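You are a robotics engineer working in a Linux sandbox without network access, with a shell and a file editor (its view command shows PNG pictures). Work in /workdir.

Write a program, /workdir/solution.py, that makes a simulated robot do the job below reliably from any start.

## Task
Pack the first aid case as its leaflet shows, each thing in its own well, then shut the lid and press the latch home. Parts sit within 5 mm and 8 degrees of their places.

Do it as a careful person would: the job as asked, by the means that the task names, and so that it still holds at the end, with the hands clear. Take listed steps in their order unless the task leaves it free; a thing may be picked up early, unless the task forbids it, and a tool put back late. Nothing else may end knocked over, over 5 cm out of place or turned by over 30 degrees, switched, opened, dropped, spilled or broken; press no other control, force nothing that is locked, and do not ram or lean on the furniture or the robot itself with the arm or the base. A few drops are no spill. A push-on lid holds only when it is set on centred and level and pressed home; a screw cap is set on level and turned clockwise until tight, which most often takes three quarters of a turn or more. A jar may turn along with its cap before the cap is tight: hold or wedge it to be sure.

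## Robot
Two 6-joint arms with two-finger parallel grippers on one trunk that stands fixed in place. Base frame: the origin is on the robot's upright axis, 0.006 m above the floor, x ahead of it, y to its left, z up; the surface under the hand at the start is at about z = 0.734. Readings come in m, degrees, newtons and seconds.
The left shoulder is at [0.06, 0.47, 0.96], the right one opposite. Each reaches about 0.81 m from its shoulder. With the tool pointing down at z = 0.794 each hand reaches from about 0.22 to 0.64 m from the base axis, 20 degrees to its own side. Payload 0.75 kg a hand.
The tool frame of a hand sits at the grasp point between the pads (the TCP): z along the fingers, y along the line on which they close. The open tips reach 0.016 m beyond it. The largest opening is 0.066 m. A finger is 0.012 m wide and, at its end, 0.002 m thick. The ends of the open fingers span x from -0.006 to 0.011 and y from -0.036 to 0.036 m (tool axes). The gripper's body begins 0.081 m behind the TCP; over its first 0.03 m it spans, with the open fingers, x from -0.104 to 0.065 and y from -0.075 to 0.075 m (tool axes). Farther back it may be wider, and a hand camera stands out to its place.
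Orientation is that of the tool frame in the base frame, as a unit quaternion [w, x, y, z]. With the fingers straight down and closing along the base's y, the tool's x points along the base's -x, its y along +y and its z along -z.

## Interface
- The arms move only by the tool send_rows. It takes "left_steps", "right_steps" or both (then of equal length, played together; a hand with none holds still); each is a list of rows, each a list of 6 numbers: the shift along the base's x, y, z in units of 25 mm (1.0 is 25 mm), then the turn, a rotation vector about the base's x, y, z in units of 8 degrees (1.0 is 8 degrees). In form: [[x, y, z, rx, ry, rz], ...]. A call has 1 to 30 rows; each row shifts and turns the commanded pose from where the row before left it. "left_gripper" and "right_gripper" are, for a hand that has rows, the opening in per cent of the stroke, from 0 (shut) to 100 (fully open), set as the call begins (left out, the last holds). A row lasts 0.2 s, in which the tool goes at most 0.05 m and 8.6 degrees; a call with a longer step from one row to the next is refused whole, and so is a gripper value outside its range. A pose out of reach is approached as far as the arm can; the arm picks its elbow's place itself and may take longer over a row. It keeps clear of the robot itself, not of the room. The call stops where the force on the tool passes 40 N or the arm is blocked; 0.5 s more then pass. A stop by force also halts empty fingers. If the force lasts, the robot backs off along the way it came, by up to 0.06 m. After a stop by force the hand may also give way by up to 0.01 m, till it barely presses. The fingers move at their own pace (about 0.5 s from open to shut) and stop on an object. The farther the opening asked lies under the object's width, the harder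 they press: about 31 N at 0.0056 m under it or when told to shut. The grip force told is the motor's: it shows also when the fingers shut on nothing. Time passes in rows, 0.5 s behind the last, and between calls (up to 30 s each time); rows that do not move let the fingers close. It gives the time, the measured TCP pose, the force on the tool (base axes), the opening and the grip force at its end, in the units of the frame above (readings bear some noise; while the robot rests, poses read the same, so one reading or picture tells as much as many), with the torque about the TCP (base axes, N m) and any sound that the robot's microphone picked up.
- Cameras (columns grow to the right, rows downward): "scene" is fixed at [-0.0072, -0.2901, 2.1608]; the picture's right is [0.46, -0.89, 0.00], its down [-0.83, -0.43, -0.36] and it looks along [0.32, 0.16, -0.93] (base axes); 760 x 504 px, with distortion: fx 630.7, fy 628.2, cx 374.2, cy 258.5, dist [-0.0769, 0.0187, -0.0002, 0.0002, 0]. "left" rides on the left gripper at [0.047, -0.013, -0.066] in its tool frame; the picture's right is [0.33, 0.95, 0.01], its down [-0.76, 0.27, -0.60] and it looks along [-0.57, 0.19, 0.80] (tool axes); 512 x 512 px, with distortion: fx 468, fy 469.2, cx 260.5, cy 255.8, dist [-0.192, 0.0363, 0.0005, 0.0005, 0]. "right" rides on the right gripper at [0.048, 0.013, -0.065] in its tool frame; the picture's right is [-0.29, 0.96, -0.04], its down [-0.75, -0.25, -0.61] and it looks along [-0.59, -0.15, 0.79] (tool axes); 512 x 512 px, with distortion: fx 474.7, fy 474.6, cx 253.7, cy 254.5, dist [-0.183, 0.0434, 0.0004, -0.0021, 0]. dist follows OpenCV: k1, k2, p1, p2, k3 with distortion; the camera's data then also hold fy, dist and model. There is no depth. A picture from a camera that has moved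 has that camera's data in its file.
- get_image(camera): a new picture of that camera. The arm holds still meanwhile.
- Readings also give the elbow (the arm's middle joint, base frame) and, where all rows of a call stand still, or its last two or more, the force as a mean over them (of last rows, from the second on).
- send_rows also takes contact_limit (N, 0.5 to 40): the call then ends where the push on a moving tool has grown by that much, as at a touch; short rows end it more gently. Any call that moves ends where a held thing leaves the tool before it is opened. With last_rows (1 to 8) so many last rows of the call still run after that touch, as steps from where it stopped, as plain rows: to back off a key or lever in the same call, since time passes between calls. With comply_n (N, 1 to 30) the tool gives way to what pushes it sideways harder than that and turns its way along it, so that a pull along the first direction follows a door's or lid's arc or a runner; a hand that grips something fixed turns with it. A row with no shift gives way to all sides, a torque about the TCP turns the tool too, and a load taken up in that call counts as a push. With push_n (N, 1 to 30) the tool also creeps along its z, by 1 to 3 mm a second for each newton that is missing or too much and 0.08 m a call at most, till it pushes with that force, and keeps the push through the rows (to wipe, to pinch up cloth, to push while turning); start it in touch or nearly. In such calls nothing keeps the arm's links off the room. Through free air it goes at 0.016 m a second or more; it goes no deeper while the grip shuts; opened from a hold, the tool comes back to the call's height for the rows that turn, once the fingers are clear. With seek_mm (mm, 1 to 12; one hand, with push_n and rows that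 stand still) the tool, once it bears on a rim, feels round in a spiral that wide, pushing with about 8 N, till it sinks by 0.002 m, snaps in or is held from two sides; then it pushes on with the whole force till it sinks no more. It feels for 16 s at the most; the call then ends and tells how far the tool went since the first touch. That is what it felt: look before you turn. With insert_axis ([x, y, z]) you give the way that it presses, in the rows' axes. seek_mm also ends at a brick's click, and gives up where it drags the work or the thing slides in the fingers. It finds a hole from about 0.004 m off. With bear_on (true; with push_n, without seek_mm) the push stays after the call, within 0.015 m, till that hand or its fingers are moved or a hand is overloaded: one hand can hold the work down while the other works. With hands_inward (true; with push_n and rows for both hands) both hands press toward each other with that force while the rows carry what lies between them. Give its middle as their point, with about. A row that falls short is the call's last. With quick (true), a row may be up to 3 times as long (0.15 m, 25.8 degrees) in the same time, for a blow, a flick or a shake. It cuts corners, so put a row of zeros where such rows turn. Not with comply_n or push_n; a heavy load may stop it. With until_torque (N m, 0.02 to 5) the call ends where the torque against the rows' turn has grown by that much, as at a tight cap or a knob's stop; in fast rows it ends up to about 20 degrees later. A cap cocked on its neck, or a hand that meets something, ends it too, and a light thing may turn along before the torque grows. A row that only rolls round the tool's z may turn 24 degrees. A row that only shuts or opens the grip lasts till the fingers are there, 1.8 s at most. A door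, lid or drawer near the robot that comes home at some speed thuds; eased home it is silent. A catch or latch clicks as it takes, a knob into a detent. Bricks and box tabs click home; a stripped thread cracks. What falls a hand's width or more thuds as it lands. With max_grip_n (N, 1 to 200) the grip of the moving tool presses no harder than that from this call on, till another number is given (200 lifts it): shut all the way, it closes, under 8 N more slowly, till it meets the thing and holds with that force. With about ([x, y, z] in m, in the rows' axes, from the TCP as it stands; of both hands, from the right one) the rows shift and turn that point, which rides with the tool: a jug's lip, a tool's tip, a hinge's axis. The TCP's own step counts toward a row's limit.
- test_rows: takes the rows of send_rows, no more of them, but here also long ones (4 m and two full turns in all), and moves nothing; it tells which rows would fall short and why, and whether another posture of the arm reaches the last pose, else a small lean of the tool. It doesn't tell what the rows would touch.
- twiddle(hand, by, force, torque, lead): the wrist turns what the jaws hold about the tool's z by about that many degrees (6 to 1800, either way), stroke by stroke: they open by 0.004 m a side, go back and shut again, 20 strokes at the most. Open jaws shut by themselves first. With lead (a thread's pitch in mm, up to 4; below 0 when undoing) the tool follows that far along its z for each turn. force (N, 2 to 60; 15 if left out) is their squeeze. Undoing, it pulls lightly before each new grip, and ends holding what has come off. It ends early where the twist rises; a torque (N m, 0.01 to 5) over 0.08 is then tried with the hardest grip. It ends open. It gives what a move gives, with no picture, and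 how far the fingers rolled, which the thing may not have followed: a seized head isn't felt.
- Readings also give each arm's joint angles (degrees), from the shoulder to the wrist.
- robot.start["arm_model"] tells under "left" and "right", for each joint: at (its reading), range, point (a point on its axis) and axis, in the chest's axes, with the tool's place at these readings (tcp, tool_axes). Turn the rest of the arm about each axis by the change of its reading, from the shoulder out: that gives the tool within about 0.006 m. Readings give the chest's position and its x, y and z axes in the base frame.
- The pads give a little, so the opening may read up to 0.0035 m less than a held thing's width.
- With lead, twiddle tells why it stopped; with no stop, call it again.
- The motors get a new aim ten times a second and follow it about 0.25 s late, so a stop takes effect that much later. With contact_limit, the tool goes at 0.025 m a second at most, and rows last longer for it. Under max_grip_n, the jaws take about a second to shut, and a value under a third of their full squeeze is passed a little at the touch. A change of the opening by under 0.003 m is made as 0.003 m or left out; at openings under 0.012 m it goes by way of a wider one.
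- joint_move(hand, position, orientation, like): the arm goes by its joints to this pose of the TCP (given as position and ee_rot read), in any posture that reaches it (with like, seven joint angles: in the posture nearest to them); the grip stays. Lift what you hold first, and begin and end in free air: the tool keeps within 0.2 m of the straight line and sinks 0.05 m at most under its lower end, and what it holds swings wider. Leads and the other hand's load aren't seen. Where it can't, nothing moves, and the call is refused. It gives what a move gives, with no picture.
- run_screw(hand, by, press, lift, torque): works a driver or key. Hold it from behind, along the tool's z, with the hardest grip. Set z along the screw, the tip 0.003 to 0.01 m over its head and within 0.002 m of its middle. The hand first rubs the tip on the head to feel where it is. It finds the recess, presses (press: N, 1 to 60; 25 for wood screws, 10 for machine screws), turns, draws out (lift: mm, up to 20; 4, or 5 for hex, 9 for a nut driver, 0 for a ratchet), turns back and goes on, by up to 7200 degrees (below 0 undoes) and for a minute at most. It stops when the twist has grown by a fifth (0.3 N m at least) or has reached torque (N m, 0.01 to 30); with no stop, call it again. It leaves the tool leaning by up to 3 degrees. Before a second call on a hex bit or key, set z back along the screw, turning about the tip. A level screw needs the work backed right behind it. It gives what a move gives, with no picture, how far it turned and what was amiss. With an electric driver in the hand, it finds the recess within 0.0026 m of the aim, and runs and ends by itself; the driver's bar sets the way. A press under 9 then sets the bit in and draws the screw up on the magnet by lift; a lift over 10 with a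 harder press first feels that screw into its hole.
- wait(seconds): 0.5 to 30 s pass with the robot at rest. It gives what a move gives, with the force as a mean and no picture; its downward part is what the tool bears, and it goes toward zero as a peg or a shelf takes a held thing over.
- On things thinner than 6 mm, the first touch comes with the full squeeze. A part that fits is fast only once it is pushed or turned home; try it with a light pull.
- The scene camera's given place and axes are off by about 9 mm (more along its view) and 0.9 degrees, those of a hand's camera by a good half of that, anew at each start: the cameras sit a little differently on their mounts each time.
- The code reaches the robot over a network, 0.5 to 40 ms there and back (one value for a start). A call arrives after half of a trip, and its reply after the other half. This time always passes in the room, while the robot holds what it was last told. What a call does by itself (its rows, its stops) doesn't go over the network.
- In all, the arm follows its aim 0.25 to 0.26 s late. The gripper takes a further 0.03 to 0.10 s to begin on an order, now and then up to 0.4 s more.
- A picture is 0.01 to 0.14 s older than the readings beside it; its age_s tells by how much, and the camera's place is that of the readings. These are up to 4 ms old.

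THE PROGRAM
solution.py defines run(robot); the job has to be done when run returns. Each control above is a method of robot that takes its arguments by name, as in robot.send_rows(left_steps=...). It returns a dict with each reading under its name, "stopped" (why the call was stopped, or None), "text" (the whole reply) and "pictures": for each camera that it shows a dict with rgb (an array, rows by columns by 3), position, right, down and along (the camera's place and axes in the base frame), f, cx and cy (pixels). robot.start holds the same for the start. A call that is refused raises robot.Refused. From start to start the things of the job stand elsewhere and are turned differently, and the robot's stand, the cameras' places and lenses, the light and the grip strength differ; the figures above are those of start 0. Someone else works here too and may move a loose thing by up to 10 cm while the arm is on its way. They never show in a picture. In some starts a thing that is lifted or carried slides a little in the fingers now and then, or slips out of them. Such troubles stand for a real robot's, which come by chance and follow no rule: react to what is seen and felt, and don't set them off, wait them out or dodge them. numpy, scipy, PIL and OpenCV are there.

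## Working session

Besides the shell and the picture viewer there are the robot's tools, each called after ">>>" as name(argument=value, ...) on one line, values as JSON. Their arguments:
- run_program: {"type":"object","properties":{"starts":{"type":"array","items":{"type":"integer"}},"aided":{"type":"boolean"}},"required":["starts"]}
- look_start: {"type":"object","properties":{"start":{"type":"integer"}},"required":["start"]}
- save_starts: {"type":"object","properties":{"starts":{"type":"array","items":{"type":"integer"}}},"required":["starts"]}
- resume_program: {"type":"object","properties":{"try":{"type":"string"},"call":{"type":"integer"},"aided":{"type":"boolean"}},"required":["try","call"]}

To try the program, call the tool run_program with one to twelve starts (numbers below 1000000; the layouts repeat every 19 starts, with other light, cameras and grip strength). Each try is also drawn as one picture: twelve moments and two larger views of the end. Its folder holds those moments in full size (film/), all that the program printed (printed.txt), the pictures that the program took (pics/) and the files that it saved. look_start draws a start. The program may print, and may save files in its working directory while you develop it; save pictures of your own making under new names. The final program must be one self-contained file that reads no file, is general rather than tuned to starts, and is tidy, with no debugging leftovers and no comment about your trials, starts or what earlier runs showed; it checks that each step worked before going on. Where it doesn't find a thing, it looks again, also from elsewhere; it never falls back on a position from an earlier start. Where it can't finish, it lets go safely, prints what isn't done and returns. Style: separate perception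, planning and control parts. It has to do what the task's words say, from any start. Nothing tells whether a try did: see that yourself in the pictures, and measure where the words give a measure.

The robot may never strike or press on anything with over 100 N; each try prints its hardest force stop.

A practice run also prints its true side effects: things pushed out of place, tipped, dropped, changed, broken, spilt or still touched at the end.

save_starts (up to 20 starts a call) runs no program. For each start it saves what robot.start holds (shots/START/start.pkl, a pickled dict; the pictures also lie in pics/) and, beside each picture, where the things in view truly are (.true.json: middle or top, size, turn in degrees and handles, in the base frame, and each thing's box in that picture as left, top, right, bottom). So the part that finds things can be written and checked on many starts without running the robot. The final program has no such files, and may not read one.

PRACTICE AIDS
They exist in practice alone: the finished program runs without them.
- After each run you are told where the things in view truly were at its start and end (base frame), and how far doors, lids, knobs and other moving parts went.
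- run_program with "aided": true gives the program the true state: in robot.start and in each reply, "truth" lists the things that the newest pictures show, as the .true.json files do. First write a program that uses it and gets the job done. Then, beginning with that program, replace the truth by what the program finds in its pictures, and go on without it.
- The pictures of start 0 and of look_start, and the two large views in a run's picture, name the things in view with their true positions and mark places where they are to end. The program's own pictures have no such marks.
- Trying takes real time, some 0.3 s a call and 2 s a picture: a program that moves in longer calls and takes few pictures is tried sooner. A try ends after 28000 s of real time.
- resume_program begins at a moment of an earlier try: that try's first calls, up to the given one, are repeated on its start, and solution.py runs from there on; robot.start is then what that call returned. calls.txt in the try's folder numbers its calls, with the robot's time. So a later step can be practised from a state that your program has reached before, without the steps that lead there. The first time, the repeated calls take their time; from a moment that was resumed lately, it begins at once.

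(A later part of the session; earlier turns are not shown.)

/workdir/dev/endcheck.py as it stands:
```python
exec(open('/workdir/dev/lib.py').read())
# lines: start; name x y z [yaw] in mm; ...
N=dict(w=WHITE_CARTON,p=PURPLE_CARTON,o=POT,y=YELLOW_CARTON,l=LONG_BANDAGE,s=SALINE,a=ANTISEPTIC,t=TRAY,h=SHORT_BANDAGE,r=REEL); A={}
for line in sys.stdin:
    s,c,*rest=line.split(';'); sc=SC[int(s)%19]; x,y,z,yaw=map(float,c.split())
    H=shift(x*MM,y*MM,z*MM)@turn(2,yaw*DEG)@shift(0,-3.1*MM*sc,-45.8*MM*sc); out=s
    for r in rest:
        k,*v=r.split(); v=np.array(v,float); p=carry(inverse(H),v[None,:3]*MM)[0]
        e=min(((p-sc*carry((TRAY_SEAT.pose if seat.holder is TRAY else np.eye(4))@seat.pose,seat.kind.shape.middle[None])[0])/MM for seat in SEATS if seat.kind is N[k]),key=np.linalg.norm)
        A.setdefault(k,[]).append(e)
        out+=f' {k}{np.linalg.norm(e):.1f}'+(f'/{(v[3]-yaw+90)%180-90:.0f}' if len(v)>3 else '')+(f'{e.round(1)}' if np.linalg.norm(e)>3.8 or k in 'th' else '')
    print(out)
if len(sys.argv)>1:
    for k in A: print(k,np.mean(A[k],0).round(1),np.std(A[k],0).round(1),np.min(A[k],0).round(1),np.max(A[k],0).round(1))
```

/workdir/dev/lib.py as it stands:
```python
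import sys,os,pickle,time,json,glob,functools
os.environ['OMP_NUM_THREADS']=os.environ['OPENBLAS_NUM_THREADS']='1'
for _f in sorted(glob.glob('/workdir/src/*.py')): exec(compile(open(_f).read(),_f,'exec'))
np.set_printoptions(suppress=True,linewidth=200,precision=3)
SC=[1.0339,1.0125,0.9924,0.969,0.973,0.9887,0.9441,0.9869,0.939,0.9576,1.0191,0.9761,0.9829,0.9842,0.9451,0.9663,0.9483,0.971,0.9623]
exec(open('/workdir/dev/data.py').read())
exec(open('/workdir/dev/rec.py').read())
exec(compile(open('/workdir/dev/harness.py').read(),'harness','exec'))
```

>>> run_program(starts=[3800,3801,3802,3803,3806,3807])

```text
start 3800: the program ran to its end; ended at 2517 s after 975 calls; force stops 0; side effects: none; picture: runs/053_start3800/film.png
truly, at the start (base frame, m): first aid case middle [0.419, -0.031, 0.784], turned 177.0 degrees; white dressing carton middle [0.312, -0.163, 0.753], turned 87.0 degrees; purple lozenge carton middle [0.368, 0.301, 0.76], turned 135.0 degrees; yellow plaster carton middle [0.445, 0.336, 0.774], turned 23.0 degrees; small saline bottle middle [0.62, 0.296, 0.795], turned -180.0 degrees; small antiseptic bottle middle [0.288, 0.116, 0.795], turned 84.0 degrees; red balm pot middle [0.504, -0.375, 0.757], turned -78.0 degrees; long crepe bandage middle [0.513, 0.373, 0.749]; long crepe bandage middle [0.522, 0.114, 0.749]; long crepe bandage middle [0.587, 0.2, 0.749]; lift out tray middle [0.355, -0.318, 0.748], turned -61.0 degrees; short crepe bandage middle [0.375, 0.211, 0.747]; plaster tape reel middle [0.46, -0.199, 0.748], turned 101.0 degrees; plaster tape reel middle [0.38, -0.525, 0.748], turned 125.0 degrees; green latch middle [0.412, -0.192, 1.011], turned to 70.1 degrees (shut 0.0, open 80.0); case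 lid middle [0.412, -0.177, 0.909], turned to 110.0 degrees (shut 0.0, open 110.0)
truly, at the end (base frame, m): first aid case middle [0.431, 0.024, 0.784], turned -160.0 degrees; white dressing carton middle [0.518, 0.059, 0.758], turned 21.0 degrees; purple lozenge carton middle [0.478, 0.008, 0.765], turned 20.0 degrees; yellow plaster carton middle [0.373, 0.006, 0.78], turned -160.0 degrees; small saline bottle middle [0.344, -0.048, 0.8], turned -167.0 degrees; small antiseptic bottle middle [0.315, 0.028, 0.8], turned 12.0 degrees; red balm pot middle [0.454, 0.073, 0.763], turned 29.0 degrees; long crepe bandage middle [0.415, 0.02, 0.79]; long crepe bandage middle [0.432, -0.03, 0.79]; long crepe bandage middle [0.396, 0.07, 0.79]; lift out tray middle [0.497, 0.051, 0.815], turned -160.0 degrees; short crepe bandage middle [0.46, 0.035, 0.818]; plaster tape reel middle [0.503, 0.095, 0.819], turned 26.0 degrees; plaster tape reel middle [0.53, 0.022, 0.819], turned 37.0 degrees
truly, parts that move: green latch turns from 0 (shut) to 80 (open) degrees: 70.1 at the start, -0 to 70.2 on the way, -0 at the end; case lid turns from 0 (shut) to 110 (open) degrees: 110 at the start, -0 to 110 on the way, -0 at the end; green case handle turns from 0 (shut) to 90 (open) degrees: 0 at the start, 0 to 0.3 on the way, -0 at the end
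Setback: not found: white dressing carton.
Setback: the lift out tray sits badly in the fingers.
Setback: the plaster tape reel is not where it should be.
The case is packed, shut and latched.

start 3801: the program ran to its end; ended at 1402 s after 569 calls; force stops 0; side effects: none; picture: runs/053_start3801/film.png
truly, at the start (base frame, m): first aid case middle [0.46, -0.057, 0.784], turned -80.0 degrees; white dressing carton middle [0.505, -0.453, 0.754], turned 130.0 degrees; purple lozenge carton middle [0.364, 0.341, 0.761], turned -84.0 degrees; yellow plaster carton middle [0.547, 0.125, 0.775], turned 77.0 degrees; small saline bottle middle [0.421, 0.17, 0.795], turned 67.0 degrees; small antiseptic bottle middle [0.28, 0.094, 0.795], turned 39.0 degrees; red balm pot middle [0.525, -0.284, 0.758], turned 18.0 degrees; long crepe bandage middle [0.46, 0.305, 0.75]; long crepe bandage middle [0.26, 0.269, 0.75]; long crepe bandage middle [0.589, 0.304, 0.75]; lift out tray middle [0.401, -0.305, 0.75], turned -85.0 degrees; short crepe bandage middle [0.357, 0.263, 0.748]; plaster tape reel middle [0.565, -0.363, 0.749], turned -148.0 degrees; plaster tape reel middle [0.634, -0.154, 0.749], turned -99.0 degrees; green latch middle [0.615, -0.029, 1.007], turned to 70.0 degrees (shut 0.0, open 80.0); case lid middle [0.601, -0.032, 0.907], turned to 110.0 degrees (shut 0.0, open 110.0)
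truly, at the end (base frame, m): first aid case middle [0.408, -0.058, 0.784], turned -106.0 degrees; white dressing carton middle [0.432, 0.03, 0.759], turned -106.0 degrees; yellow plaster carton middle [0.389, -0.113, 0.78], turned 73.0 degrees; small saline bottle middle [0.414, -0.17, 0.8], turned 88.0 degrees; small antiseptic bottle middle [0.337, -0.147, 0.8], turned 50.0 degrees; red balm pot middle [0.381, -0.012, 0.764], turned 2.0 degrees; long crepe bandage middle [0.451, -0.088, 0.79]; long crepe bandage middle [0.4, -0.073, 0.79]; long crepe bandage middle [0.351, -0.059, 0.79]; lift out tray middle [0.424, 0.01, 0.815], turned -106.0 degrees; short crepe bandage middle [0.416, -0.028, 0.817]; plaster tape reel middle [0.466, 0.018, 0.818], turned 153.0 degrees; plaster tape reel middle [0.394, 0.039, 0.818], turned -168.0 degrees
truly, parts that move: green latch turns from 0 (shut) to 80 (open) degrees: 70 at the start, 0 to 70 on the way, -0 at the end; case lid turns from 0 (shut) to 110 (open) degrees: 110 at the start, -0 to 110 on the way, -0 at the end; green case handle turns from 0 (shut) to 90 (open) degrees: 0 at the start, 0 to 0.1 on the way, -0 at the end
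The case is packed, shut and latched.

start 3802: the program ran to its end; ended at 1865 s after 759 calls; force stops 0; side effects: none; picture: runs/053_start3802/film.png
truly, at the start (base frame, m): first aid case middle [0.398, -0.271, 0.797], turned -95.0 degrees; white dressing carton middle [0.366, -0.612, 0.767], turned 87.0 degrees; purple lozenge carton middle [0.615, -0.591, 0.774], turned -5.0 degrees; yellow plaster carton middle [0.594, -0.14, 0.787], turned 139.0 degrees; small saline bottle middle [0.28, -0.07, 0.807], turned -148.0 degrees; small antiseptic bottle middle [0.446, 0.057, 0.807], turned -8.0 degrees; red balm pot middle [0.449, 0.152, 0.771], turned 114.0 degrees; long crepe bandage middle [0.472, -0.012, 0.763]; long crepe bandage middle [0.401, -0.08, 0.763]; long crepe bandage middle [0.334, 0.229, 0.763]; lift out tray middle [0.462, -0.504, 0.763], turned -101.0 degrees; short crepe bandage middle [0.604, -0.676, 0.761]; plaster tape reel middle [0.573, -0.355, 0.762], turned 72.0 degrees; plaster tape reel middle [0.641, 0.021, 0.762], turned -87.0 degrees; green latch middle [0.551, -0.284, 1.015], turned to 70.0 degrees (shut 0.0, open 80.0); case lid middle [0.537, -0.283, 0.917], turned to 110.0 degrees (shut 0.0, open 110.0)
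truly, at the end (base frame, m): first aid case middle [0.378, -0.054, 0.797], turned -72.0 degrees; white dressing carton middle [0.349, 0.031, 0.772], turned -72.0 degrees; yellow plaster carton middle [0.393, -0.107, 0.793], turned 108.0 degrees; small saline bottle middle [0.443, -0.141, 0.813], turned 139.0 degrees; small antiseptic bottle middle [0.369, -0.164, 0.813], turned 12.0 degrees; red balm pot middle [0.333, -0.031, 0.777], turned 88.0 degrees; long crepe bandage middle [0.43, -0.055, 0.803]; long crepe bandage middle [0.381, -0.07, 0.803]; long crepe bandage middle [0.332, -0.086, 0.803]; lift out tray middle [0.355, 0.012, 0.827], turned -72.0 degrees; short crepe bandage middle [0.367, -0.022, 0.829]; plaster tape reel middle [0.314, 0.019, 0.83], turned 26.0 degrees; plaster tape reel middle [0.385, 0.041, 0.83], turned -71.0 degrees
truly, parts that move: green latch turns from 0 (shut) to 80 (open) degrees: 70 at the start, 0 to 70.1 on the way, -0 at the end; case lid turns from 0 (shut) to 110 (open) degrees: 110 at the start, -0 to 110 on the way, -0 at the end; green case handle turns from 0 (shut) to 90 (open) degrees: 0 at the start, 0 to 0.2 on the way, -0 at the end
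Setback: the long crepe bandage sits badly in the fingers.
The case is packed, shut and latched.

start 3803: the program ran to its end; ended at 1583 s after 667 calls; force stops 0; side effects: none; picture: runs/053_start3803/film.png
truly, at the start (base frame, m): first aid case middle [0.487, -0.025, 0.782], turned 161.0 degrees; white dressing carton middle [0.309, -0.461, 0.753], turned -35.0 degrees; yellow plaster carton middle [0.559, 0.448, 0.773], turned -39.0 degrees; small saline bottle middle [0.338, 0.207, 0.792], turned -55.0 degrees; small antiseptic bottle middle [0.678, 0.261, 0.792], turned 3.0 degrees; red balm pot middle [0.577, 0.332, 0.757], turned -176.0 degrees; long crepe bandage middle [0.292, 0.388, 0.749]; long crepe bandage middle [0.433, 0.481, 0.749]; long crepe bandage middle [0.531, 0.197, 0.749]; lift out tray middle [0.355, -0.264, 0.749], turned -179.0 degrees; short crepe bandage middle [0.367, 0.347, 0.747]; plaster tape reel middle [0.426, -0.465, 0.748], turned -86.0 degrees; plaster tape reel middle [0.486, -0.412, 0.748], turned 111.0 degrees; green latch middle [0.438, -0.167, 0.995], turned to 70.0 degrees (shut 0.0, open 80.0); case lid middle [0.443, -0.154, 0.899], turned to 110.0 degrees (shut 0.0, open 110.0); green case handle middle [0.44, -0.159, 0.871], turned to 0.0 degrees (shut 0.0, open 90.0)
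truly, at the end (base frame, m): first aid case middle [0.38, -0.04, 0.782], turned -172.0 degrees; white dressing carton middle [0.469, -0.025, 0.758], turned 8.0 degrees; purple lozenge carton middle [0.42, -0.064, 0.765], turned -172.0 degrees; yellow plaster carton middle [0.326, -0.046, 0.778], turned -171.0 degrees; small saline bottle middle [0.286, -0.089, 0.798], turned 58.0 degrees; small antiseptic bottle middle [0.275, -0.015, 0.798], turned -2.0 degrees; red balm pot middle [0.409, 0.002, 0.762], turned 161.0 degrees; long crepe bandage middle [0.357, 0.009, 0.788]; long crepe bandage middle [0.371, -0.088, 0.788]; long crepe bandage middle [0.363, -0.041, 0.788]; lift out tray middle [0.445, -0.027, 0.811], turned -172.0 degrees; short crepe bandage middle [0.41, -0.035, 0.813]; plaster tape reel middle [0.469, -0.06, 0.815], turned -167.0 degrees
truly, parts that move: green latch turns from 0 (shut) to 80 (open) degrees: 70 at the start, -0 to 70.1 on the way, -0 at the end; case lid turns from 0 (shut) to 110 (open) degrees: 110 at the start, -0 to 110 on the way, -0 at the end; green case handle turns from 0 (shut) to 90 (open) degrees: 0 at the start, 0 to 0.1 on the way, -0 at the end
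Setback: the yellow plaster carton won't go in.
The case is packed, shut and latched.

start 3806: the program ran to its end; ended at 1758 s after 760 calls; force stops 0; side effects: none; picture: runs/053_start3806/film.png
truly, at the start (base frame, m): first aid case middle [0.47, -0.245, 0.781], turned -88.0 degrees; white dressing carton middle [0.467, -0.71, 0.752], turned 14.0 degrees; purple lozenge carton middle [0.364, -0.63, 0.759], turned 60.0 degrees; yellow plaster carton middle [0.321, 0.148, 0.772], turned -2.0 degrees; small saline bottle middle [0.331, -0.202, 0.791], turned -176.0 degrees; small antiseptic bottle middle [0.43, -0.025, 0.791], turned 87.0 degrees; red balm pot middle [0.352, -0.061, 0.757], turned 165.0 degrees; long crepe bandage middle [0.531, 0.251, 0.749]; long crepe bandage middle [0.625, 0.18, 0.749]; long crepe bandage middle [0.428, 0.067, 0.749]; lift out tray middle [0.423, -0.518, 0.749], turned -65.0 degrees; short crepe bandage middle [0.551, -0.548, 0.747]; plaster tape reel middle [0.583, -0.151, 0.748], turned -160.0 degrees; plaster tape reel middle [0.635, 0.074, 0.748], turned -69.0 degrees; green latch middle [0.617, -0.241, 0.989], turned to 70.0 degrees (shut 0.0, open 80.0); case lid middle [0.603, -0.241, 0.895], turned to 110.0 degrees (shut 0.0, open 110.0)
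truly, at the end (base frame, m): first aid case middle [0.394, -0.066, 0.781], turned -77.0 degrees; white dressing carton middle [0.371, 0.019, 0.757], turned 103.0 degrees; yellow plaster carton middle [0.403, -0.12, 0.777], turned -77.0 degrees; small saline bottle middle [0.451, -0.154, 0.796], turned 73.0 degrees; small antiseptic bottle middle [0.379, -0.171, 0.796], turned 164.0 degrees; red balm pot middle [0.351, -0.041, 0.762], turned -96.0 degrees; long crepe bandage middle [0.443, -0.071, 0.787]; long crepe bandage middle [0.396, -0.082, 0.787]; long crepe bandage middle [0.349, -0.094, 0.787]; lift out tray middle [0.377, -0.002, 0.81], turned -77.0 degrees; short crepe bandage middle [0.388, -0.04, 0.811]; plaster tape reel middle [0.337, 0.008, 0.813], turned -133.0 degrees; plaster tape reel middle [0.407, 0.024, 0.813], turned -2.0 degrees
truly, parts that move: green latch turns from 0 (shut) to 80 (open) degrees: 70 at the start, 0 to 70 on the way, -0 at the end; case lid turns from 0 (shut) to 110 (open) degrees: 110 at the start, -0 to 110 on the way, -0 at the end; green case handle turns from 0 (shut) to 90 (open) degrees: 0 at the start, 0 to 0.1 on the way, -0 at the end
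Setback: the yellow plaster carton is not where it should be.
The case is packed, shut and latched.

start 3807: the program ran to its end; ended at 1821 s after 705 calls; force stops 0; side effects: none; picture: runs/053_start3807/film.png
truly, at the start (base frame, m): first aid case middle [0.5, 0.062, 0.796], turned 165.0 degrees; white dressing carton middle [0.499, -0.309, 0.767], turned -7.0 degrees; purple lozenge carton middle [0.55, 0.352, 0.774], turned 4.0 degrees; yellow plaster carton middle [0.432, -0.421, 0.787], turned 34.0 degrees; small saline bottle middle [0.436, 0.468, 0.807], turned 17.0 degrees; small antiseptic bottle middle [0.442, 0.342, 0.807], turned -56.0 degrees; red balm pot middle [0.385, 0.334, 0.771], turned -2.0 degrees; long crepe bandage middle [0.313, 0.228, 0.763]; long crepe bandage middle [0.295, 0.355, 0.763]; long crepe bandage middle [0.614, 0.446, 0.763]; lift out tray middle [0.373, -0.251, 0.763], turned -81.0 degrees; short crepe bandage middle [0.248, 0.448, 0.761]; plaster tape reel middle [0.327, -0.397, 0.762], turned -120.0 degrees; plaster tape reel middle [0.593, -0.161, 0.762], turned -97.0 degrees; green latch middle [0.46, -0.087, 1.014], turned to 70.0 degrees (shut 0.0, open 80.0); case lid middle [0.464, -0.073, 0.916], turned to 110.0 degrees (shut 0.0, open 110.0)
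truly, at the end (base frame, m): first aid case middle [0.397, -0.047, 0.796], turned -171.0 degrees; white dressing carton middle [0.487, -0.029, 0.772], turned 9.0 degrees; yellow plaster carton middle [0.342, -0.054, 0.793], turned -171.0 degrees; small saline bottle middle [0.301, -0.098, 0.812], turned 77.0 degrees; small antiseptic bottle middle [0.29, -0.022, 0.812], turned 54.0 degrees; red balm pot middle [0.427, -0.005, 0.777], turned -24.0 degrees; long crepe bandage middle [0.381, -0.047, 0.803]; long crepe bandage middle [0.373, 0.003, 0.803]; long crepe bandage middle [0.388, -0.097, 0.803]; lift out tray middle [0.465, -0.033, 0.827], turned -171.0 degrees; short crepe bandage middle [0.428, -0.035, 0.828]; plaster tape reel middle [0.491, -0.067, 0.83], turned 20.0 degrees; plaster tape reel middle [0.479, 0.007, 0.83], turned -166.0 degrees
truly, parts that move: green latch turns from 0 (shut) to 80 (open) degrees: 70 at the start, -0 to 70 on the way, -0 at the end; case lid turns from 0 (shut) to 110 (open) degrees: 110 at the start, -0 to 110 on the way, -0 at the end; green case handle turns from 0 (shut) to 90 (open) degrees: 0 at the start, 0 to 0.1 on the way, -0 at the end
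Setback: the white dressing carton is not where it should be.
Setback: no free way for the arm.
Setback: the long crepe bandage sits badly in the fingers.
The case is packed, shut and latched.
```

```bash
cd /workdir && cat > tmp/ends053.txt <<'E'
3800;431 24 784 -160;w 518 59 758 21;p 478 8 765 20;y 373 6 780 -160;s 344 -48 800;a 315 28 800;o 454 73 763;l 415 20 790;l 432 -30 790;l 396 70 790;t 497 51 815 -160;h 460 35 818;r 503 95 819;r 530 22 819
3801;408 -58 784 -106;w 432 30 759 -106;y 389 -113 780 73;s 414 -170 800;a 337 -147 800;o 381 -12 764;l 451 -88 790;l 400 -73 790;l 351 -59 790;t 424 10 815 -106;h 416 -28 817;r 466 18 818;r 394 39 818
3802;378 -54 797 -72;w 349 31 772 -72;y 393 -107 793 108;s 443 -141 813;a 369 -164 813;o 333 -31 777;l 430 -55 803;l 381 -70 803;l 332 -86 803;t 355 12 827 -72;h 367 -22 829;r 314 19 830;r 385 41 830
3803;380 -40 782 -172;w 469 -25 758 8;p 420 -64 765 -172;y 326 -46 778 -171;s 286 -89 798;a 275 -15 798;o 409 2 762;l 357 9 788;l 371 -88 788;l 363 -41 788;t 445 -27 811 -172;h 410 -35 813;r 469 -60 815
3806;394 -66 781 -77;w 371 19 757 103;y 403 -120 777 -77;s 451 -154 796;a 379 -171 796;o 351 -41 762;l 443 -71 787;l 396 -82 787;l 349 -94 787;t 377 -2 810 -77;h 388 -40 811;r 337 8 813;r 407 24 813
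3807;397 -47 796 -171;w 487 -29 772 9;y 342 -54 793 -171;s 301 -98 812;a 290 -22 812;o 427 -5 777;l 381 -47 803;l 373 3 803;l 388 -97 803;t 465 -33 827 -171;h 428 -35 828;r 491 -67 830;r 479 7 830
E
python3 dev/endcheck.py < tmp/ends053.txt; ls runs/053_start3803 runs/053_start3803/film; head -c 900 runs/053_start3803/calls.txt; grep -il "thud" runs/053_*/calls.txt
```

```text
3800 w1.6/1 p1.6/0 y1.5/0 s1.8 a1.7 o1.1 l2.5 l2.1 l2.1 t0.6/0[0.3 0.4 0.4] h3.1[-0.1  2.8  1.4] r1.8 r1.9
3801 w2.7/0 y0.6/-1 s1.6 a1.3 o0.5 l1.8 l1.7 l1.7 t1.1/0[ 0.3 -0.2  1. ] h2.9[-0.8  2.6  1.1] r1.8 r1.9
3802 w2.5/0 y2.2/0 s1.5 a1.5 o1.9 l2.0 l1.8 l1.6 t2.1/0[-1.2  1.6  0.6] h4.9[-4.2  2.5  0.7] r2.6 r2.1
3803 w1.5/0 p1.2/0 y2.0/1 s0.8 a2.0 o1.6 l1.7 l1.5 l2.2 t1.2/0[ 0.9 -0.8  0.3] h2.7[-1.4  2.2  0.5] r2.4
3806 w1.9/0 y1.1/0 s1.8 a2.5 o0.9 l1.5 l1.7 l2.1 t1.6/0[-0.9  0.8  1.1] h3.3[1.5 2.9 0.3] r2.0 r1.9
3807 w1.3/0 y1.8/0 s1.0 a1.2 o0.6 l1.0 l1.0 l0.6 t2.1/0[-1.1 -0.1  1.8] h5.0[-3.  -3.9  0.9] r3.1 r2.9
runs/053_start3803:
calls.txt
film
film.png
pics
printed.txt
solution.py

runs/053_start3803/film:
00_0s.png
01_42s.png
02_87s.png
03_133s.png
04_257s.png
05_386s.png
06_533s.png
07_738s.png
08_1017s.png
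09_1192s.png
10_1395s.png
11_1583s.png
1 5.7 s send_rows
2 8.4 s send_rows
3 12.5 s send_rows
4 17.8 s send_rows
5 24.1 s send_rows
6 24.1 s get_image
7 28.5 s send_rows
8 28.5 s get_image
9 35.4 s send_rows
10 40.1 s send_rows
11 40.1 s get_image
12 42.4 s send_rows
13 42.4 s get_image
14 49.2 s send_rows
15 53.3 s send_rows
16 53.3 s get_image
17 56.2 s send_rows
18 56.2 s get_image
19 61.8 s send_rows
20 65.5 s send_rows
21 65.5 s get_image
22 68.3 s send_rows
23 68.3 s get_image
24 70.5 s send_rows
25 70.5 s get_image
26 77.4 s send_rows
27 78.9 s send_rows
28 78.9 s get_image
29 81.0 s send_rows
30 81.0 s get_image
31 87.3 s send_rows
32 93.8 s send_rows
33 93.8 s get_image
34 100.2 s send_rows
35 106.6 s send_rows
36 106.6 s get_image
37 113.0 s send_rows
38 116.8 s send_rows
39 116.8 s get_image
40 120.7 s send_rows
41 126.9 s send_rows
42 126.9 s get_image
43 133.1 s send_rows
44 137.1 s send_rows
45 137.1 s get_image
```

View /workdir/runs/053_start3803/film.png

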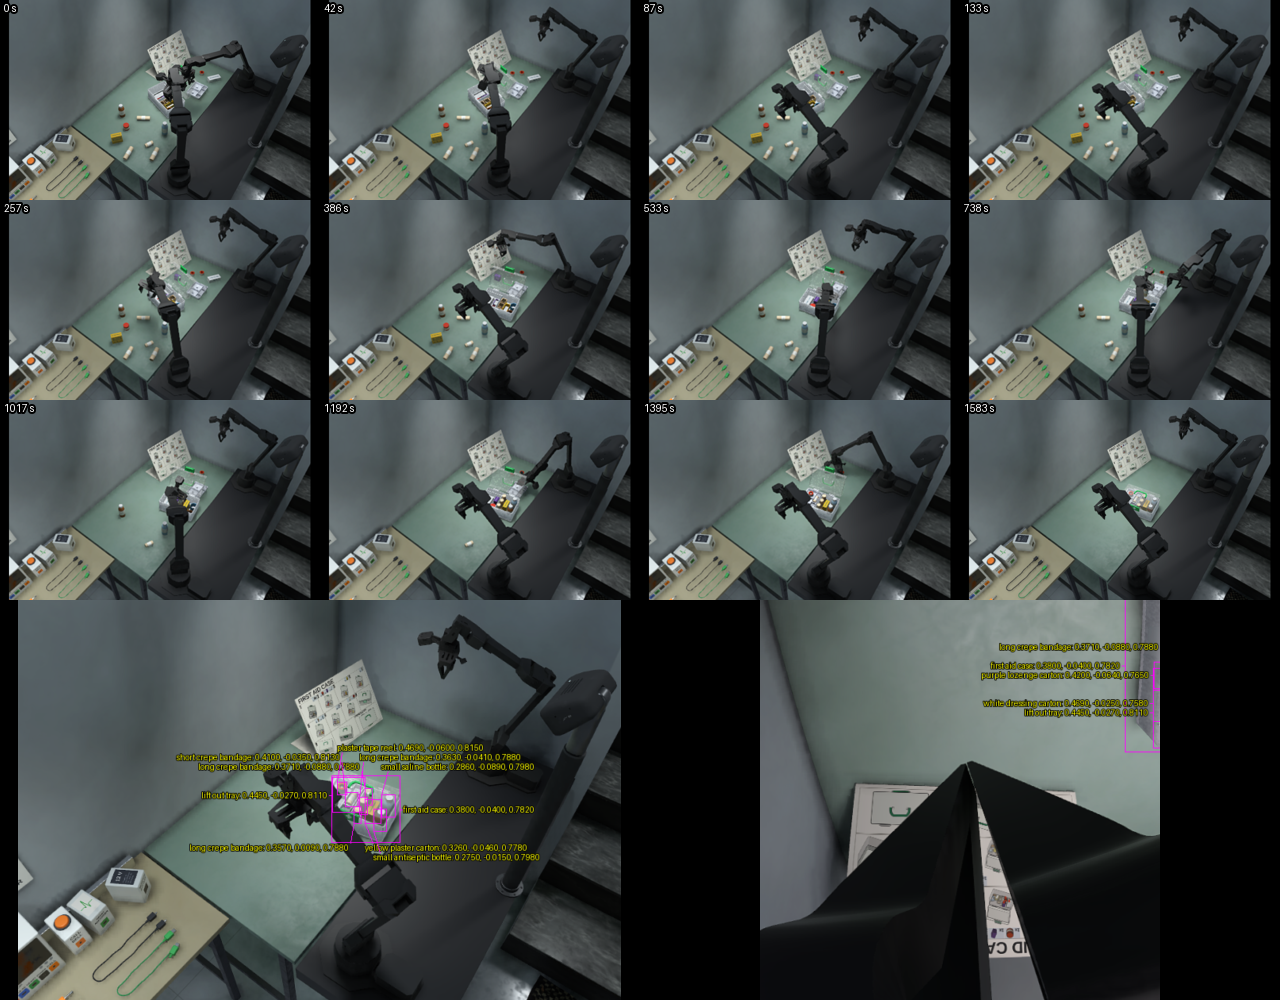

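```bash
cd /workdir && for d in runs/048_*; do echo "== $d"; awk '/MOVE short . seat/{p=1} p&&/MOVE|grip|release|DONE|witness|lower|load shift/{print} /DONE short/{p=0}' $d/log.txt | cut -c1-130; done; python3 dev/endcheck.py < tmp/ends.txt | grep -o "^[0-9]*\| [th][0-9][^]]*]" | paste - - -; cat tmp/ends.txt tmp/ends053.txt | python3 dev/endcheck.py 1 | tail -10
```

```text
== runs/048_start1011
[526] MOVE short r seat c8 grip (-8.4 0.0 3.5 | 0.0 97.5 -0.0) cpu 321
[530]  grip r 45.0 -> 44.8 0.1 
[535]  grip r 0.0 -> 12.3 1.6 
[537]  load shift (2.5 0.3 4.5 | 0.2 1.3 -1.8)
[539]  load shift (-1.2 0.0 0.6 | 0.3 -0.9 -0.4)
[539]  witness shift 0.0 0.0 0.0 | 0.0 0.0 0.0
[542]  load shift (-1.1 0.3 0.3 | 0.9 -1.8 -0.9)
[544] PIC l measure_load witness
[544]  witness shift -0.1 -0.3 1.7 | 6.2 -0.3 -1.5
[549]  move r lower by 0.3 -0.3 -18.6 miss -1.2 -1.3 -2.0 | -0.0 0.3 0.0 F [3. 4. 4.] w 0.0122  
[550] PIC r lower inspect_load
[550]  load shift (0.3 0.3 0.6 | -0.2 -0.5 0.1)
[550]  release at -0.9 -1.1 9.1 0.6 tilt 3.0
[551]  grip r 22.0 -> 21.9 0.1 
[553]  grip r 26.0 -> 26.2 0.0 
[557]  grip r 66.0 -> 65.9 0.0 
[561] DONE short r seat c8 [-1.9 -2.1 -0.4 / 1.8] ''
== runs/048_start1012
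[543] MOVE short l seat c11 grip (-8.5 0.0 -3.6 | 118.7 -0.0 135.3) cpu 239
[547]  grip l 45.4 -> 45.5 0.1 
[552]  grip l 0.0 -> 12.6 1.4 
[554]  load shift (-1.2 -0.4 0.0 | 0.1 -2.8 -0.1)
[557]  load shift (0.7 -0.4 -0.6 | -0.1 0.6 1.4)
[557]  witness shift 0.0 0.0 0.0 | 0.0 0.0 0.0
[560]  load shift (-0.3 -2.4 -2.5 | -1.0 -0.6 2.1)
[562] PIC r measure_load witness
[564] PIC r measure_load witness
[566] PIC r measure_load witness
[566]  witness shift 0.4 1.9 -2.1 | 3.9 -0.3 11.8
[568]  move l lower by 0.4 -0.0 -8.5 miss 0.1 0.1 -0.8 | 0.1 -0.1 -0.1 F [ 4. -5.  4.] w 0.0126  
[569] PIC l lower inspect_load
[569]  load shift (0.1 0.4 0.0 | 4.0 1.0 5.5)
[569]  release at -0.9 0.3 21.0 5.5 tilt 8.2
[570]  grip l 22.4 -> 22.6 0.0 
[572]  grip l 29.4 -> 29.6 0.2 
[576]  grip l 66.0 -> 65.5 0.0 
[578] DONE short l seat c11 [-2.1 0.6 -0.5 / 3.4] ''
== runs/048_start1015
[467] MOVE short r seat c9 grip (-8.0 -0.0 3.4 | -0.0 97.5 0.0) cpu 215
[471]  grip r 50.0 -> 49.5 0.1 
[476]  grip r 0.0 -> 11.0 2.1 
[478]  load shift (-1.0 2.0 -1.3 | -1.2 0.1 0.3)
[480]  load shift (0.4 0.5 -1.2 | 0.0 0.1 -0.4)
[480]  witness shift 0.0 0.0 0.0 | 0.0 0.0 0.0
[483]  load shift (-0.1 0.7 -1.3 | 0.2 -1.1 -0.5)
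[486] PIC l measure_load witness
[489] PIC l measure_load witness
[489]  witness shift -0.4 0.3 -6.0 | 1.8 1.6 2.5
[493]  move r lower by 0.1 -0.2 -5.5 miss -0.1 -0.7 -1.5 | -0.1 0.1 0.1 F [3. 4. 4.] w 0.011  
[494] PIC r lower inspect_load
[494]  load shift (-0.9 0.7 -0.3 | -0.2 -0.9 0.4)
[494]  release at 0.5 -1.7 23.3 1.0 tilt 6.5
[495]  grip r 24.0 -> 24.0 0.0 
[497]  grip r 36.0 -> 36.1 0.0 
[501]  grip r 66.0 -> 66.0 0.1 
[503] DONE short r seat c9 [-0.3 -3.5 -0.3 / 1.7] ''
== runs/048_start1016
[531] MOVE short r seat c9 grip (-6.3 0.0 -6.4 | -90.0 0.0 -155.9) cpu 287
[534]  grip r 44.6 -> 45.0 0.0 
[539]  grip r 0.0 -> 12.1 1.8 
[541]  load shift (0.3 0.5 3.7 | -2.8 -10.1 3.0)
[544]  load shift (-1.0 -0.5 0.5 | -3.2 4.0 -3.6)
[544]  witness shift 0.0 0.0 0.0 | 0.0 0.0 0.0
[546]  load shift (-0.9 0.8 3.1 | 3.7 0.8 -1.4)
[546]  witness shift 0.0 0.0 0.0 | 0.0 0.0 0.0
[548]  load shift (-0.9 1.2 0.8 | 2.1 -2.5 -0.6)
[548]  witness shift 0.0 0.0 0.0 | 0.0 0.0 0.0
[551]  load shift (-0.2 -0.2 2.3 | 0.4 2.2 -0.4)
[553] PIC l measure_load witness
[556] PIC l measure_load witness
[559] PIC l measure_load witness
[559]  witness shift 1.5 -2.1 2.9 | 3.5 -5.1 -5.3
[561]  move r lower by -0.4 0.6 -12.8 miss -0.7 -0.2 -0.2 | 0.1 -0.0 -0.1 F [-1.  4.  5.] w 0.0121  
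[562] PIC r lower inspect_load
[562]  load shift (-1.6 -0.0 -1.1 | 0.4 0.8 -2.4)
[562]  release at 0.4 -2.3 16.7 2.3 tilt 32.2
[563]  grip r 28.6 -> 28.1 0.0 
[565]  grip r 36.6 -> 36.1 0.0 
[569]  grip r 66.0 -> 66.0 0.1 
[571] DONE short r seat c9 [-1.7 3.6 -0.5 / 6.8] ''
== runs/048_start1017
[518] MOVE short r seat c7 grip (-8.2 0.0 4.8 | -0.0 105.0 0.0) cpu 208
[522]  grip r 52.3 -> 51.8 0.0 
[527]  grip r 0.0 -> 12.6 1.3 
[529]  load shift (1.3 -0.5 3.4 | -0.7 1.9 4.3)
[531]  load shift (-0.9 -0.0 1.4 | 0.1 1.0 -0.2)
[531]  witness shift 0.0 0.0 0.0 | 0.0 0.0 0.0
[534]  load shift (-1.5 0.3 0.6 | 0.5 0.2 -0.5)
[537] PIC l measure_load witness
[540] PIC l measure_load witness
[543] PIC l measure_load witness
[543]  witness shift -0.1 0.1 -1.5 | -4.7 0.1 1.9
[546]  move r lower by 0.2 0.1 -18.8 miss -0.3 0.3 1.3 | 0.1 0.3 0.4 F [2. 3. 4.] w 0.0126  
[547] PIC r lower inspect_load
[547]  load shift (-0.9 1.4 0.5 | 0.1 1.4 -2.3)
[547]  release at 0.7 -0.1 12.8 3.2 tilt 16.9
[548]  grip r 23.3 -> 23.4 0.2 
[550]  grip r 38.3 -> 38.5 0.1 
[554]  grip r 66.0 -> 65.5 0.1 
[556] DONE short r seat c7 [-0.9 0.6 0.2 / 1.8] ''
== runs/048_start1024
[564] MOVE short r seat c8 grip (-8.7 0.0 2.4 | 0.0 90.0 -0.0) cpu 237
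[567]  grip r 50.9 -> 50.7 0.1 
[572]  grip r 0.0 -> 12.8 1.7 
[574]  load shift (1.5 -1.3 1.6 | 0.3 -4.0 2.1)
[576]  load shift (-0.6 -0.5 1.5 | 1.1 -0.8 1.0)
[576]  witness shift 0.0 0.0 0.0 | 0.0 0.0 0.0
[579]  load shift (-0.6 -1.1 1.1 | 0.0 -1.3 0.6)
[581] PIC l measure_load witness
[586] PIC l measure_load witness
[586]  witness shift -0.5 -0.4 2.4 | 0.7 0.2 0.1
[591]  move r lower by -0.4 -0.6 -14.8 miss -0.1 0.2 1.1 | 0.3 -0.1 0.1 F [2. 2. 3.] w 0.0128  
[592] PIC r lower inspect_load
[592]  load shift (0.2 0.0 3.1 | 0.0 -0.3 0.0)
[592]  release at -0.4 1.3 13.4 4.5 tilt 6.0
[593]  grip r 21.9 -> 21.8 0.1 
[595]  grip r 32.9 -> 32.6 0.0 
[601]  grip r 66.0 -> 65.6 0.1 
[603] DONE short r seat c8 [2.5 1.6 -1.0 / 1.5] ''
1016	 t2.1/0[-1.1 -0.5  1.7]	 h4.4[-2.8  2.9  1.8]
1024	 t0.7/0[-0.1 -0.7  0.3]	 h1.8[1.6 0.7 0.4]
1015	 t0.8/-1[-0.4 -0.6  0.2]	 h4.2[-1.3 -4.   0.4]
1012	 t2.0/0[-1.   1.5  0.7]	 h3.7[-3.2  1.8  0.9]
1011	 t2.0/0[-1.3 -1.   1.2]	 h4.4[-2.6 -3.2  1.4]
1017	 t1.0/0[-0.5 -0.3  0.8]	 h1.0[-0.4 -0.1  0.9]
y [-0.3  0.4 -0.5] [0.9 0.7 0.4] [-1.8 -0.9 -0.9] [1.4 1.4 0.3]
s [ 0.1 -0.1 -0.9] [0.8 0.9 0.4] [-1.5 -1.8 -1.6] [ 1.1  1.4 -0.3]
a [-0.1  0.4 -0.9] [0.7 1.1 0.4] [-1.5 -1.2 -1.6] [ 1.   2.5 -0.3]
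l [-0.   0.4 -1.3] [0.7 0.6 0.5] [-2.  -0.5 -2. ] [ 1.3  1.6 -0.3]
t [-0.5  0.   0.8] [0.7 0.8 0.5] [-1.3 -1.   0.2] [0.9 1.6 1.8]
h [-1.4  0.6  0.9] [1.8 2.6 0.5] [-4.2 -4.   0.3] [1.6 2.9 1.8]
r [-0.4  0.1  1.9] [0.9 1.1 0.5] [-2.  -1.9  1.1] [1.2 2.3 2.8]
w [ 0.1  0.4 -0.8] [1.2 0.8 0.4] [-1.3 -0.6 -1.4] [ 1.7  2.  -0.2]
p [-1.1 -0.4 -0.6] [0.4 1.1 0.4] [-1.7 -1.5 -1.3] [-0.8  0.7 -0.3]
o [ 0.2  0.1 -0.4] [0.4 0.9 0.4] [-0.5 -1.  -0.9] [0.9 1.7 0.4]
```

```bash
cd /workdir && sed -n 1,135p src/20_things.py; cat dev/show.py
```

```text
@dataclass
class Grasps:
    """Tool poses in a thing's frame, with the width gripped and how poor a hold each gives."""
    poses: np.ndarray
    widths: np.ndarray
    costs: np.ndarray

    @classmethod
    def around(cls, shape, contacts, tilts, backs=(0,)):
        """From contacts (frame with y across the jaws, width, cost), tilted about that y.

        With `backs` the contact comes that much nearer to the fingertips than the pads' middle.
        """
        rows = [(frame @ turn(1, tilt * DEG) @ DOWN @ shift(*-PAD - back * MM * Z), width * MM, cost + 0.08 * back)
                for frame, width, cost in contacts for tilt in tilts for back in backs]
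        poses, widths, costs = (np.array(column) for column in zip(*rows))
        points = carry(inverse(poses), shape.edges[::3, :3])
        behind = points[..., 2] < np.where(points[..., 0] > 0.03, -0.05, -0.064)
        clear = ~np.any(behind & (points[..., 0] < 0.07) & (points[..., 0] > -0.03), 1)
        for number in np.flatnonzero(clear):
            tips = [finger_points(side, widths[number] + 8 * MM, np.arange(-24, 17, 4)) for side in (-1, 1)]
            tips = carry(poses[number], np.reshape(tips, (-1, 3)))
            clear[number] = block_distance(tips[:, None] - shape.blocks[:, :3], shape.blocks[:, 3:]).min() > 3 * MM
        return cls(poses[clear], widths[clear], costs[clear])


@dataclass(eq=False)
class Kind:
    name: str
    shape: Shape
    rests: list = field(default_factory=lambda: [np.eye(4)])  # on a level top, the usual one first
    symmetry: np.ndarray = field(default_factory=lambda: np.eye(4)[None])
    grasps: Grasps = None
    squeeze: float = 20.0
    release: float = 5 * MM  # how far over its width they must open to let it go
    round: bool = False
    soft: bool = False
    cant: float = 0.4  # how far off level the jaws may close on it
    dented: Shape = None  # how it looks once it has been gripped

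    @property
    def proof(self):
        """The share of its edges that must show to tell it for sure; white things have nothing else."""
        return {TRAY: 0.55, WHITE_CARTON: 0.45, CASE: 0.5}.get(self, 0.28)


def carton(name, size, colour):
    x, y, z = np.array(size) / 2
    shape = Shape(2.0).box((-x, x), (-y, y), (-z, z), colour).finish()
    contacts = []
    for facing, width, length in ((turn(2, np.pi / 2), 2 * x, y), (np.eye(4), 2 * y, x)):
        for along in np.linspace(10 - length, length - 10, 1 + 2 * int(length / 18)) if width < 55 else ():
            for depth, cost in ((2, 1.0), (7, 0.3), (14, 0.0)):
                contacts.append((facing @ shift(along * MM, 0, (z - depth) * MM), width,
                                 cost + (along / 40) ** 2 + (width > 48)))
    rests = [shift(z=z * MM), shift(z=x * MM) @ turn(1, np.pi / 2), shift(z=y * MM) @ turn(0, np.pi / 2)]
    return Kind(name, shape, rests, turn(2, np.array([0, np.pi])),
                Grasps.around(shape, contacts, np.arange(-70, 71, 5)), squeeze=8.0)


def cylinder(name, profile, posts, holds, backs=(0,), lies=False, either_end=False, facets=10, **traits):
    """A round thing; `posts` enclose it, `holds` are heights to grip at, with width and cost.

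    It may be put down rolled by a multiple of `facets` degrees.
    """
    shape = Shape(2.0).lathe(profile)
    for radius, heights in posts:
        shape.post(0, 0, radius, heights)
    shape.finish()
    rests = [shift(z=shape.half[2]), shift(z=(posts[0][0] - 1.2 * lies) * MM) @ turn(1, np.pi / 2)]
    symmetry = turn(2, np.arange(0, 360, facets) * DEG)
    if either_end:
        symmetry = np.concatenate([symmetry, DOWN @ symmetry])
    contacts = [(shift(z=height * MM) @ turn(2, roll * DEG), width, cost)
                for height, width, cost in holds for roll in range(0, facets, 10)]
    return Kind(name, shape, rests[::-1] if lies else rests, symmetry,
                Grasps.around(shape, contacts, np.arange(-112.5, 113, 7.5), backs), round=True, **traits)


def bottle(name, colour):
    profile = [(0, -58.6, colour, 0), (21.9, -58.6, colour, 1), (22, -29.9, colour, 0), (22.5, -29.9, GREY, 1),
               (22.5, 16, GREY, 1), (22, 16, colour, 0), (22, 20, colour, 0), (18.9, 33, colour, 0),
               (12.2, 40.5, colour, 0), (12, 42, colour, 0), (14.2, 42, WHITE, 1), (14.2, 57, WHITE, 0),
               (13.1, 58.8, WHITE, 1), (0, 58.8, WHITE, 0)]
    return cylinder(name, profile, [(22.2, (-58.6, 30)), (14.2, (30, 58.6))], [(50, 28.4, 0.0), (5, 44.4, 1.0)])


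def roll_profile(waist, radius, half):
    upper = [(waist + 0.8, 13.8, WHITE, 1), (waist, 13.8, BEIGE, 0), (radius, half - 2.1, BEIGE, 0),
             (radius - 2.1, half, BEIGE, 1), (0, half, BEIGE, 0)]
    return [(r, -z, BEIGE, sharp) for r, z, _, sharp in upper[::-1]] + upper


def bandage(name, radius, half, holds, backs, **traits):
    return cylinder(name, roll_profile(radius, radius, half), [(radius, (-half, half))],
                    [(height, 2 * radius, cost) for height, cost in holds],
                    backs, lies=True, either_end=True, soft=True, squeeze=2.0, **traits)


def pot():
    profile = [(0, -22.2, RED, 0), (20.5, -22.2, RED, 1), (20.5, -11.1, RED, 0), (21, -11.1, GREY, 1),
               (21, 8, GREY, 1), (21.1, 20.6, RED, 0), (19.9, 22.1, RED, 1), (0, 22.1, RED, 0)]
    return cylinder("red balm pot", profile, [(20.7, (-22.2, 22.2))], [(20, 41.4, 0.8), (15, 41.4, 0.0), (5, 41.4, 0.2)])


def reel():
    profile = [(9.3, -12.3, RED, 0), (10.0, -13.3, RED, 1), (19.2, -13.3, RED, 1), (19.2, -11.7, RED, 0), (19.2, 11.7, GREY, 0),
               (19.2, 13.3, RED, 1), (10.0, 13.3, RED, 1), (9.3, 12.3, RED, 0), (9.3, -12.3, GREY, 0)]
    return cylinder("plaster tape reel", profile, [(19.2, (-13.3, 13.3))],
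                    [(9, 38.4, 0.3), (4, 38.4, 0.0)], (0, 5), either_end=True)


def tray():
    shape = Shape().tub(59.6, 76.9, 27.6, 3, LILAC).box((19.1, 21.5), (-74.4, 74.4), (3, 27.6), LILAC)
    shape.box((-57.1, 19.1), (-1.2, 1.2), (3, 25.6), LILAC)
    peg = [(7.9, 3, LILAC, 1), (7.9, 17.2, LILAC, 1), (4.9, 21.1, LILAC, 1), (0, 21.1, LILAC, 0)]
    for side in (-1, 1):
        shape.box((21.5, 57.1), (35.1 * side - 1.2, 35.1 * side + 1.2), (3, 23.6), LILAC)
        shape.lathe(peg, -19.7, 37.6 * side).post(-19.7, 37.6 * side, 7.9, (3, 21.1))
    contacts = [(shift(x * MM, 0, 19 * MM), WALL, abs(x) / 15) for x in (0, -12, -24)]
    contacts += [(shift(20.3 * MM, y * MM, 19 * MM) @ turn(2, np.pi / 2), WALL, 1.5) for y in (-18, 18)]
    contacts += [(frame @ turn(2, np.pi), width, cost) for frame, width, cost in contacts]
    return Kind("lift out tray", shape.finish(), squeeze=200.0,
                grasps=Grasps.around(shape, contacts, np.arange(-55, 56, 5)))


def case():
    shape = Shape().tub(133, 81.1, RIM, FLOOR, WHITE).box((-7.75, -5.1), (-78.7, 78.7), (FLOOR, 76.1), WHITE)
    for ys in ((-78.7, -73.9), (73.9, 78.7)):
        shape.faces((-130, -7.8), ys, (58.7, LEDGE), WHITE)
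        shape.block((-130, -7.8), ys, (58.7, LEDGE)).outline((-130, -7.8), ys, LEDGE)
    wells = [(16.75, y, 20, 20, 47.7, BEIGE) for y in (-51.35, 0, 51.35)]
    wells += [(57.3, 0, 19.5, 41.7, 37.6, YELLOW), (-36.6, 32.6, 19.45, 30.3, 18.7, PURPLE),
              (-91.8, 0, 27.35, 58.9, 18.7, GREY)]
    for x, y, a, b, top, colour in wells:
# show.py dir n[:thing] ... -> tmp/show.png  (believed model in blue, fitted in green/red)
exec(open('/workdir/dev/lib.py').read())
def overlay(w,v,names=None,z=2,crop=True):
    im=cv2.resize(np.clip(v.picture.raw*v.picture.gain,0,255).astype(np.uint8)[...,::-1],None,fx=z,fy=z,interpolation=cv2.INTER_CUBIC); P=[]
    E=Eyes(None,w)
    for t in w.things:
        if names and (short(t.kind) not in names or (t.holder is None and any(o.holder for o in w.all(t.kind)) and "all" not in names)): continue
        m=E.examine(v,t)
        if not m: continue
        P.append(m.pixels)
        for p,k in zip(m.pixels,m.weight): cv2.circle(im,tuple(int(x) for x in ((p+.5)*z-.5)*16),12,(0,int(255*min(1,k*2)),int(255*(1-min(1,k*2)))),-1,cv2.LINE_AA,4)
        cv2.putText(im,f'{m.score:.2f}/{m.colour:.2f}',tuple((m.pixels.min(0)*z).astype(int)),0,.45,(255,0,0))
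    if names and P and crop:
        P=np.vstack(P)*z; c=(P.max(0)+P.min(0))/2; r=np.ptp(P,axis=0).max()/2+25*z
        im=cv2.getRectSubPix(im,(int(2*r),int(2*r)),tuple(c))
    return im
def sheet(ims,size=560,cols=3,name='show'):
    ims=[cv2.resize(i,(size,size),interpolation=cv2.INTER_AREA) for i in ims]; cols=min(cols,len(ims)); ims+=[0*ims[0]]*(-len(ims)%cols)
    cv2.imwrite(f'/workdir/tmp/{name}.png',np.vstack([np.hstack(ims[i:i+cols]) for i in range(0,len(ims),cols)]))
if __name__=='__main__':
    ims=[]; size=480
    for a in sys.argv[1:]:
        if 'start' in a: d=a; continue
        if a.startswith('-s'): size=int(a[2:]); continue
        n,*names=a.split(':')
        for n,w,v,o in views_of(d,[int(n)]): im=cv2.resize(overlay(w,v,names,3),(size,size),interpolation=cv2.INTER_AREA); cv2.putText(im,f'{n} {v.hand}',(5,15),0,.5,(0,0,255)); ims.append(im)
    sheet(ims,size)
```

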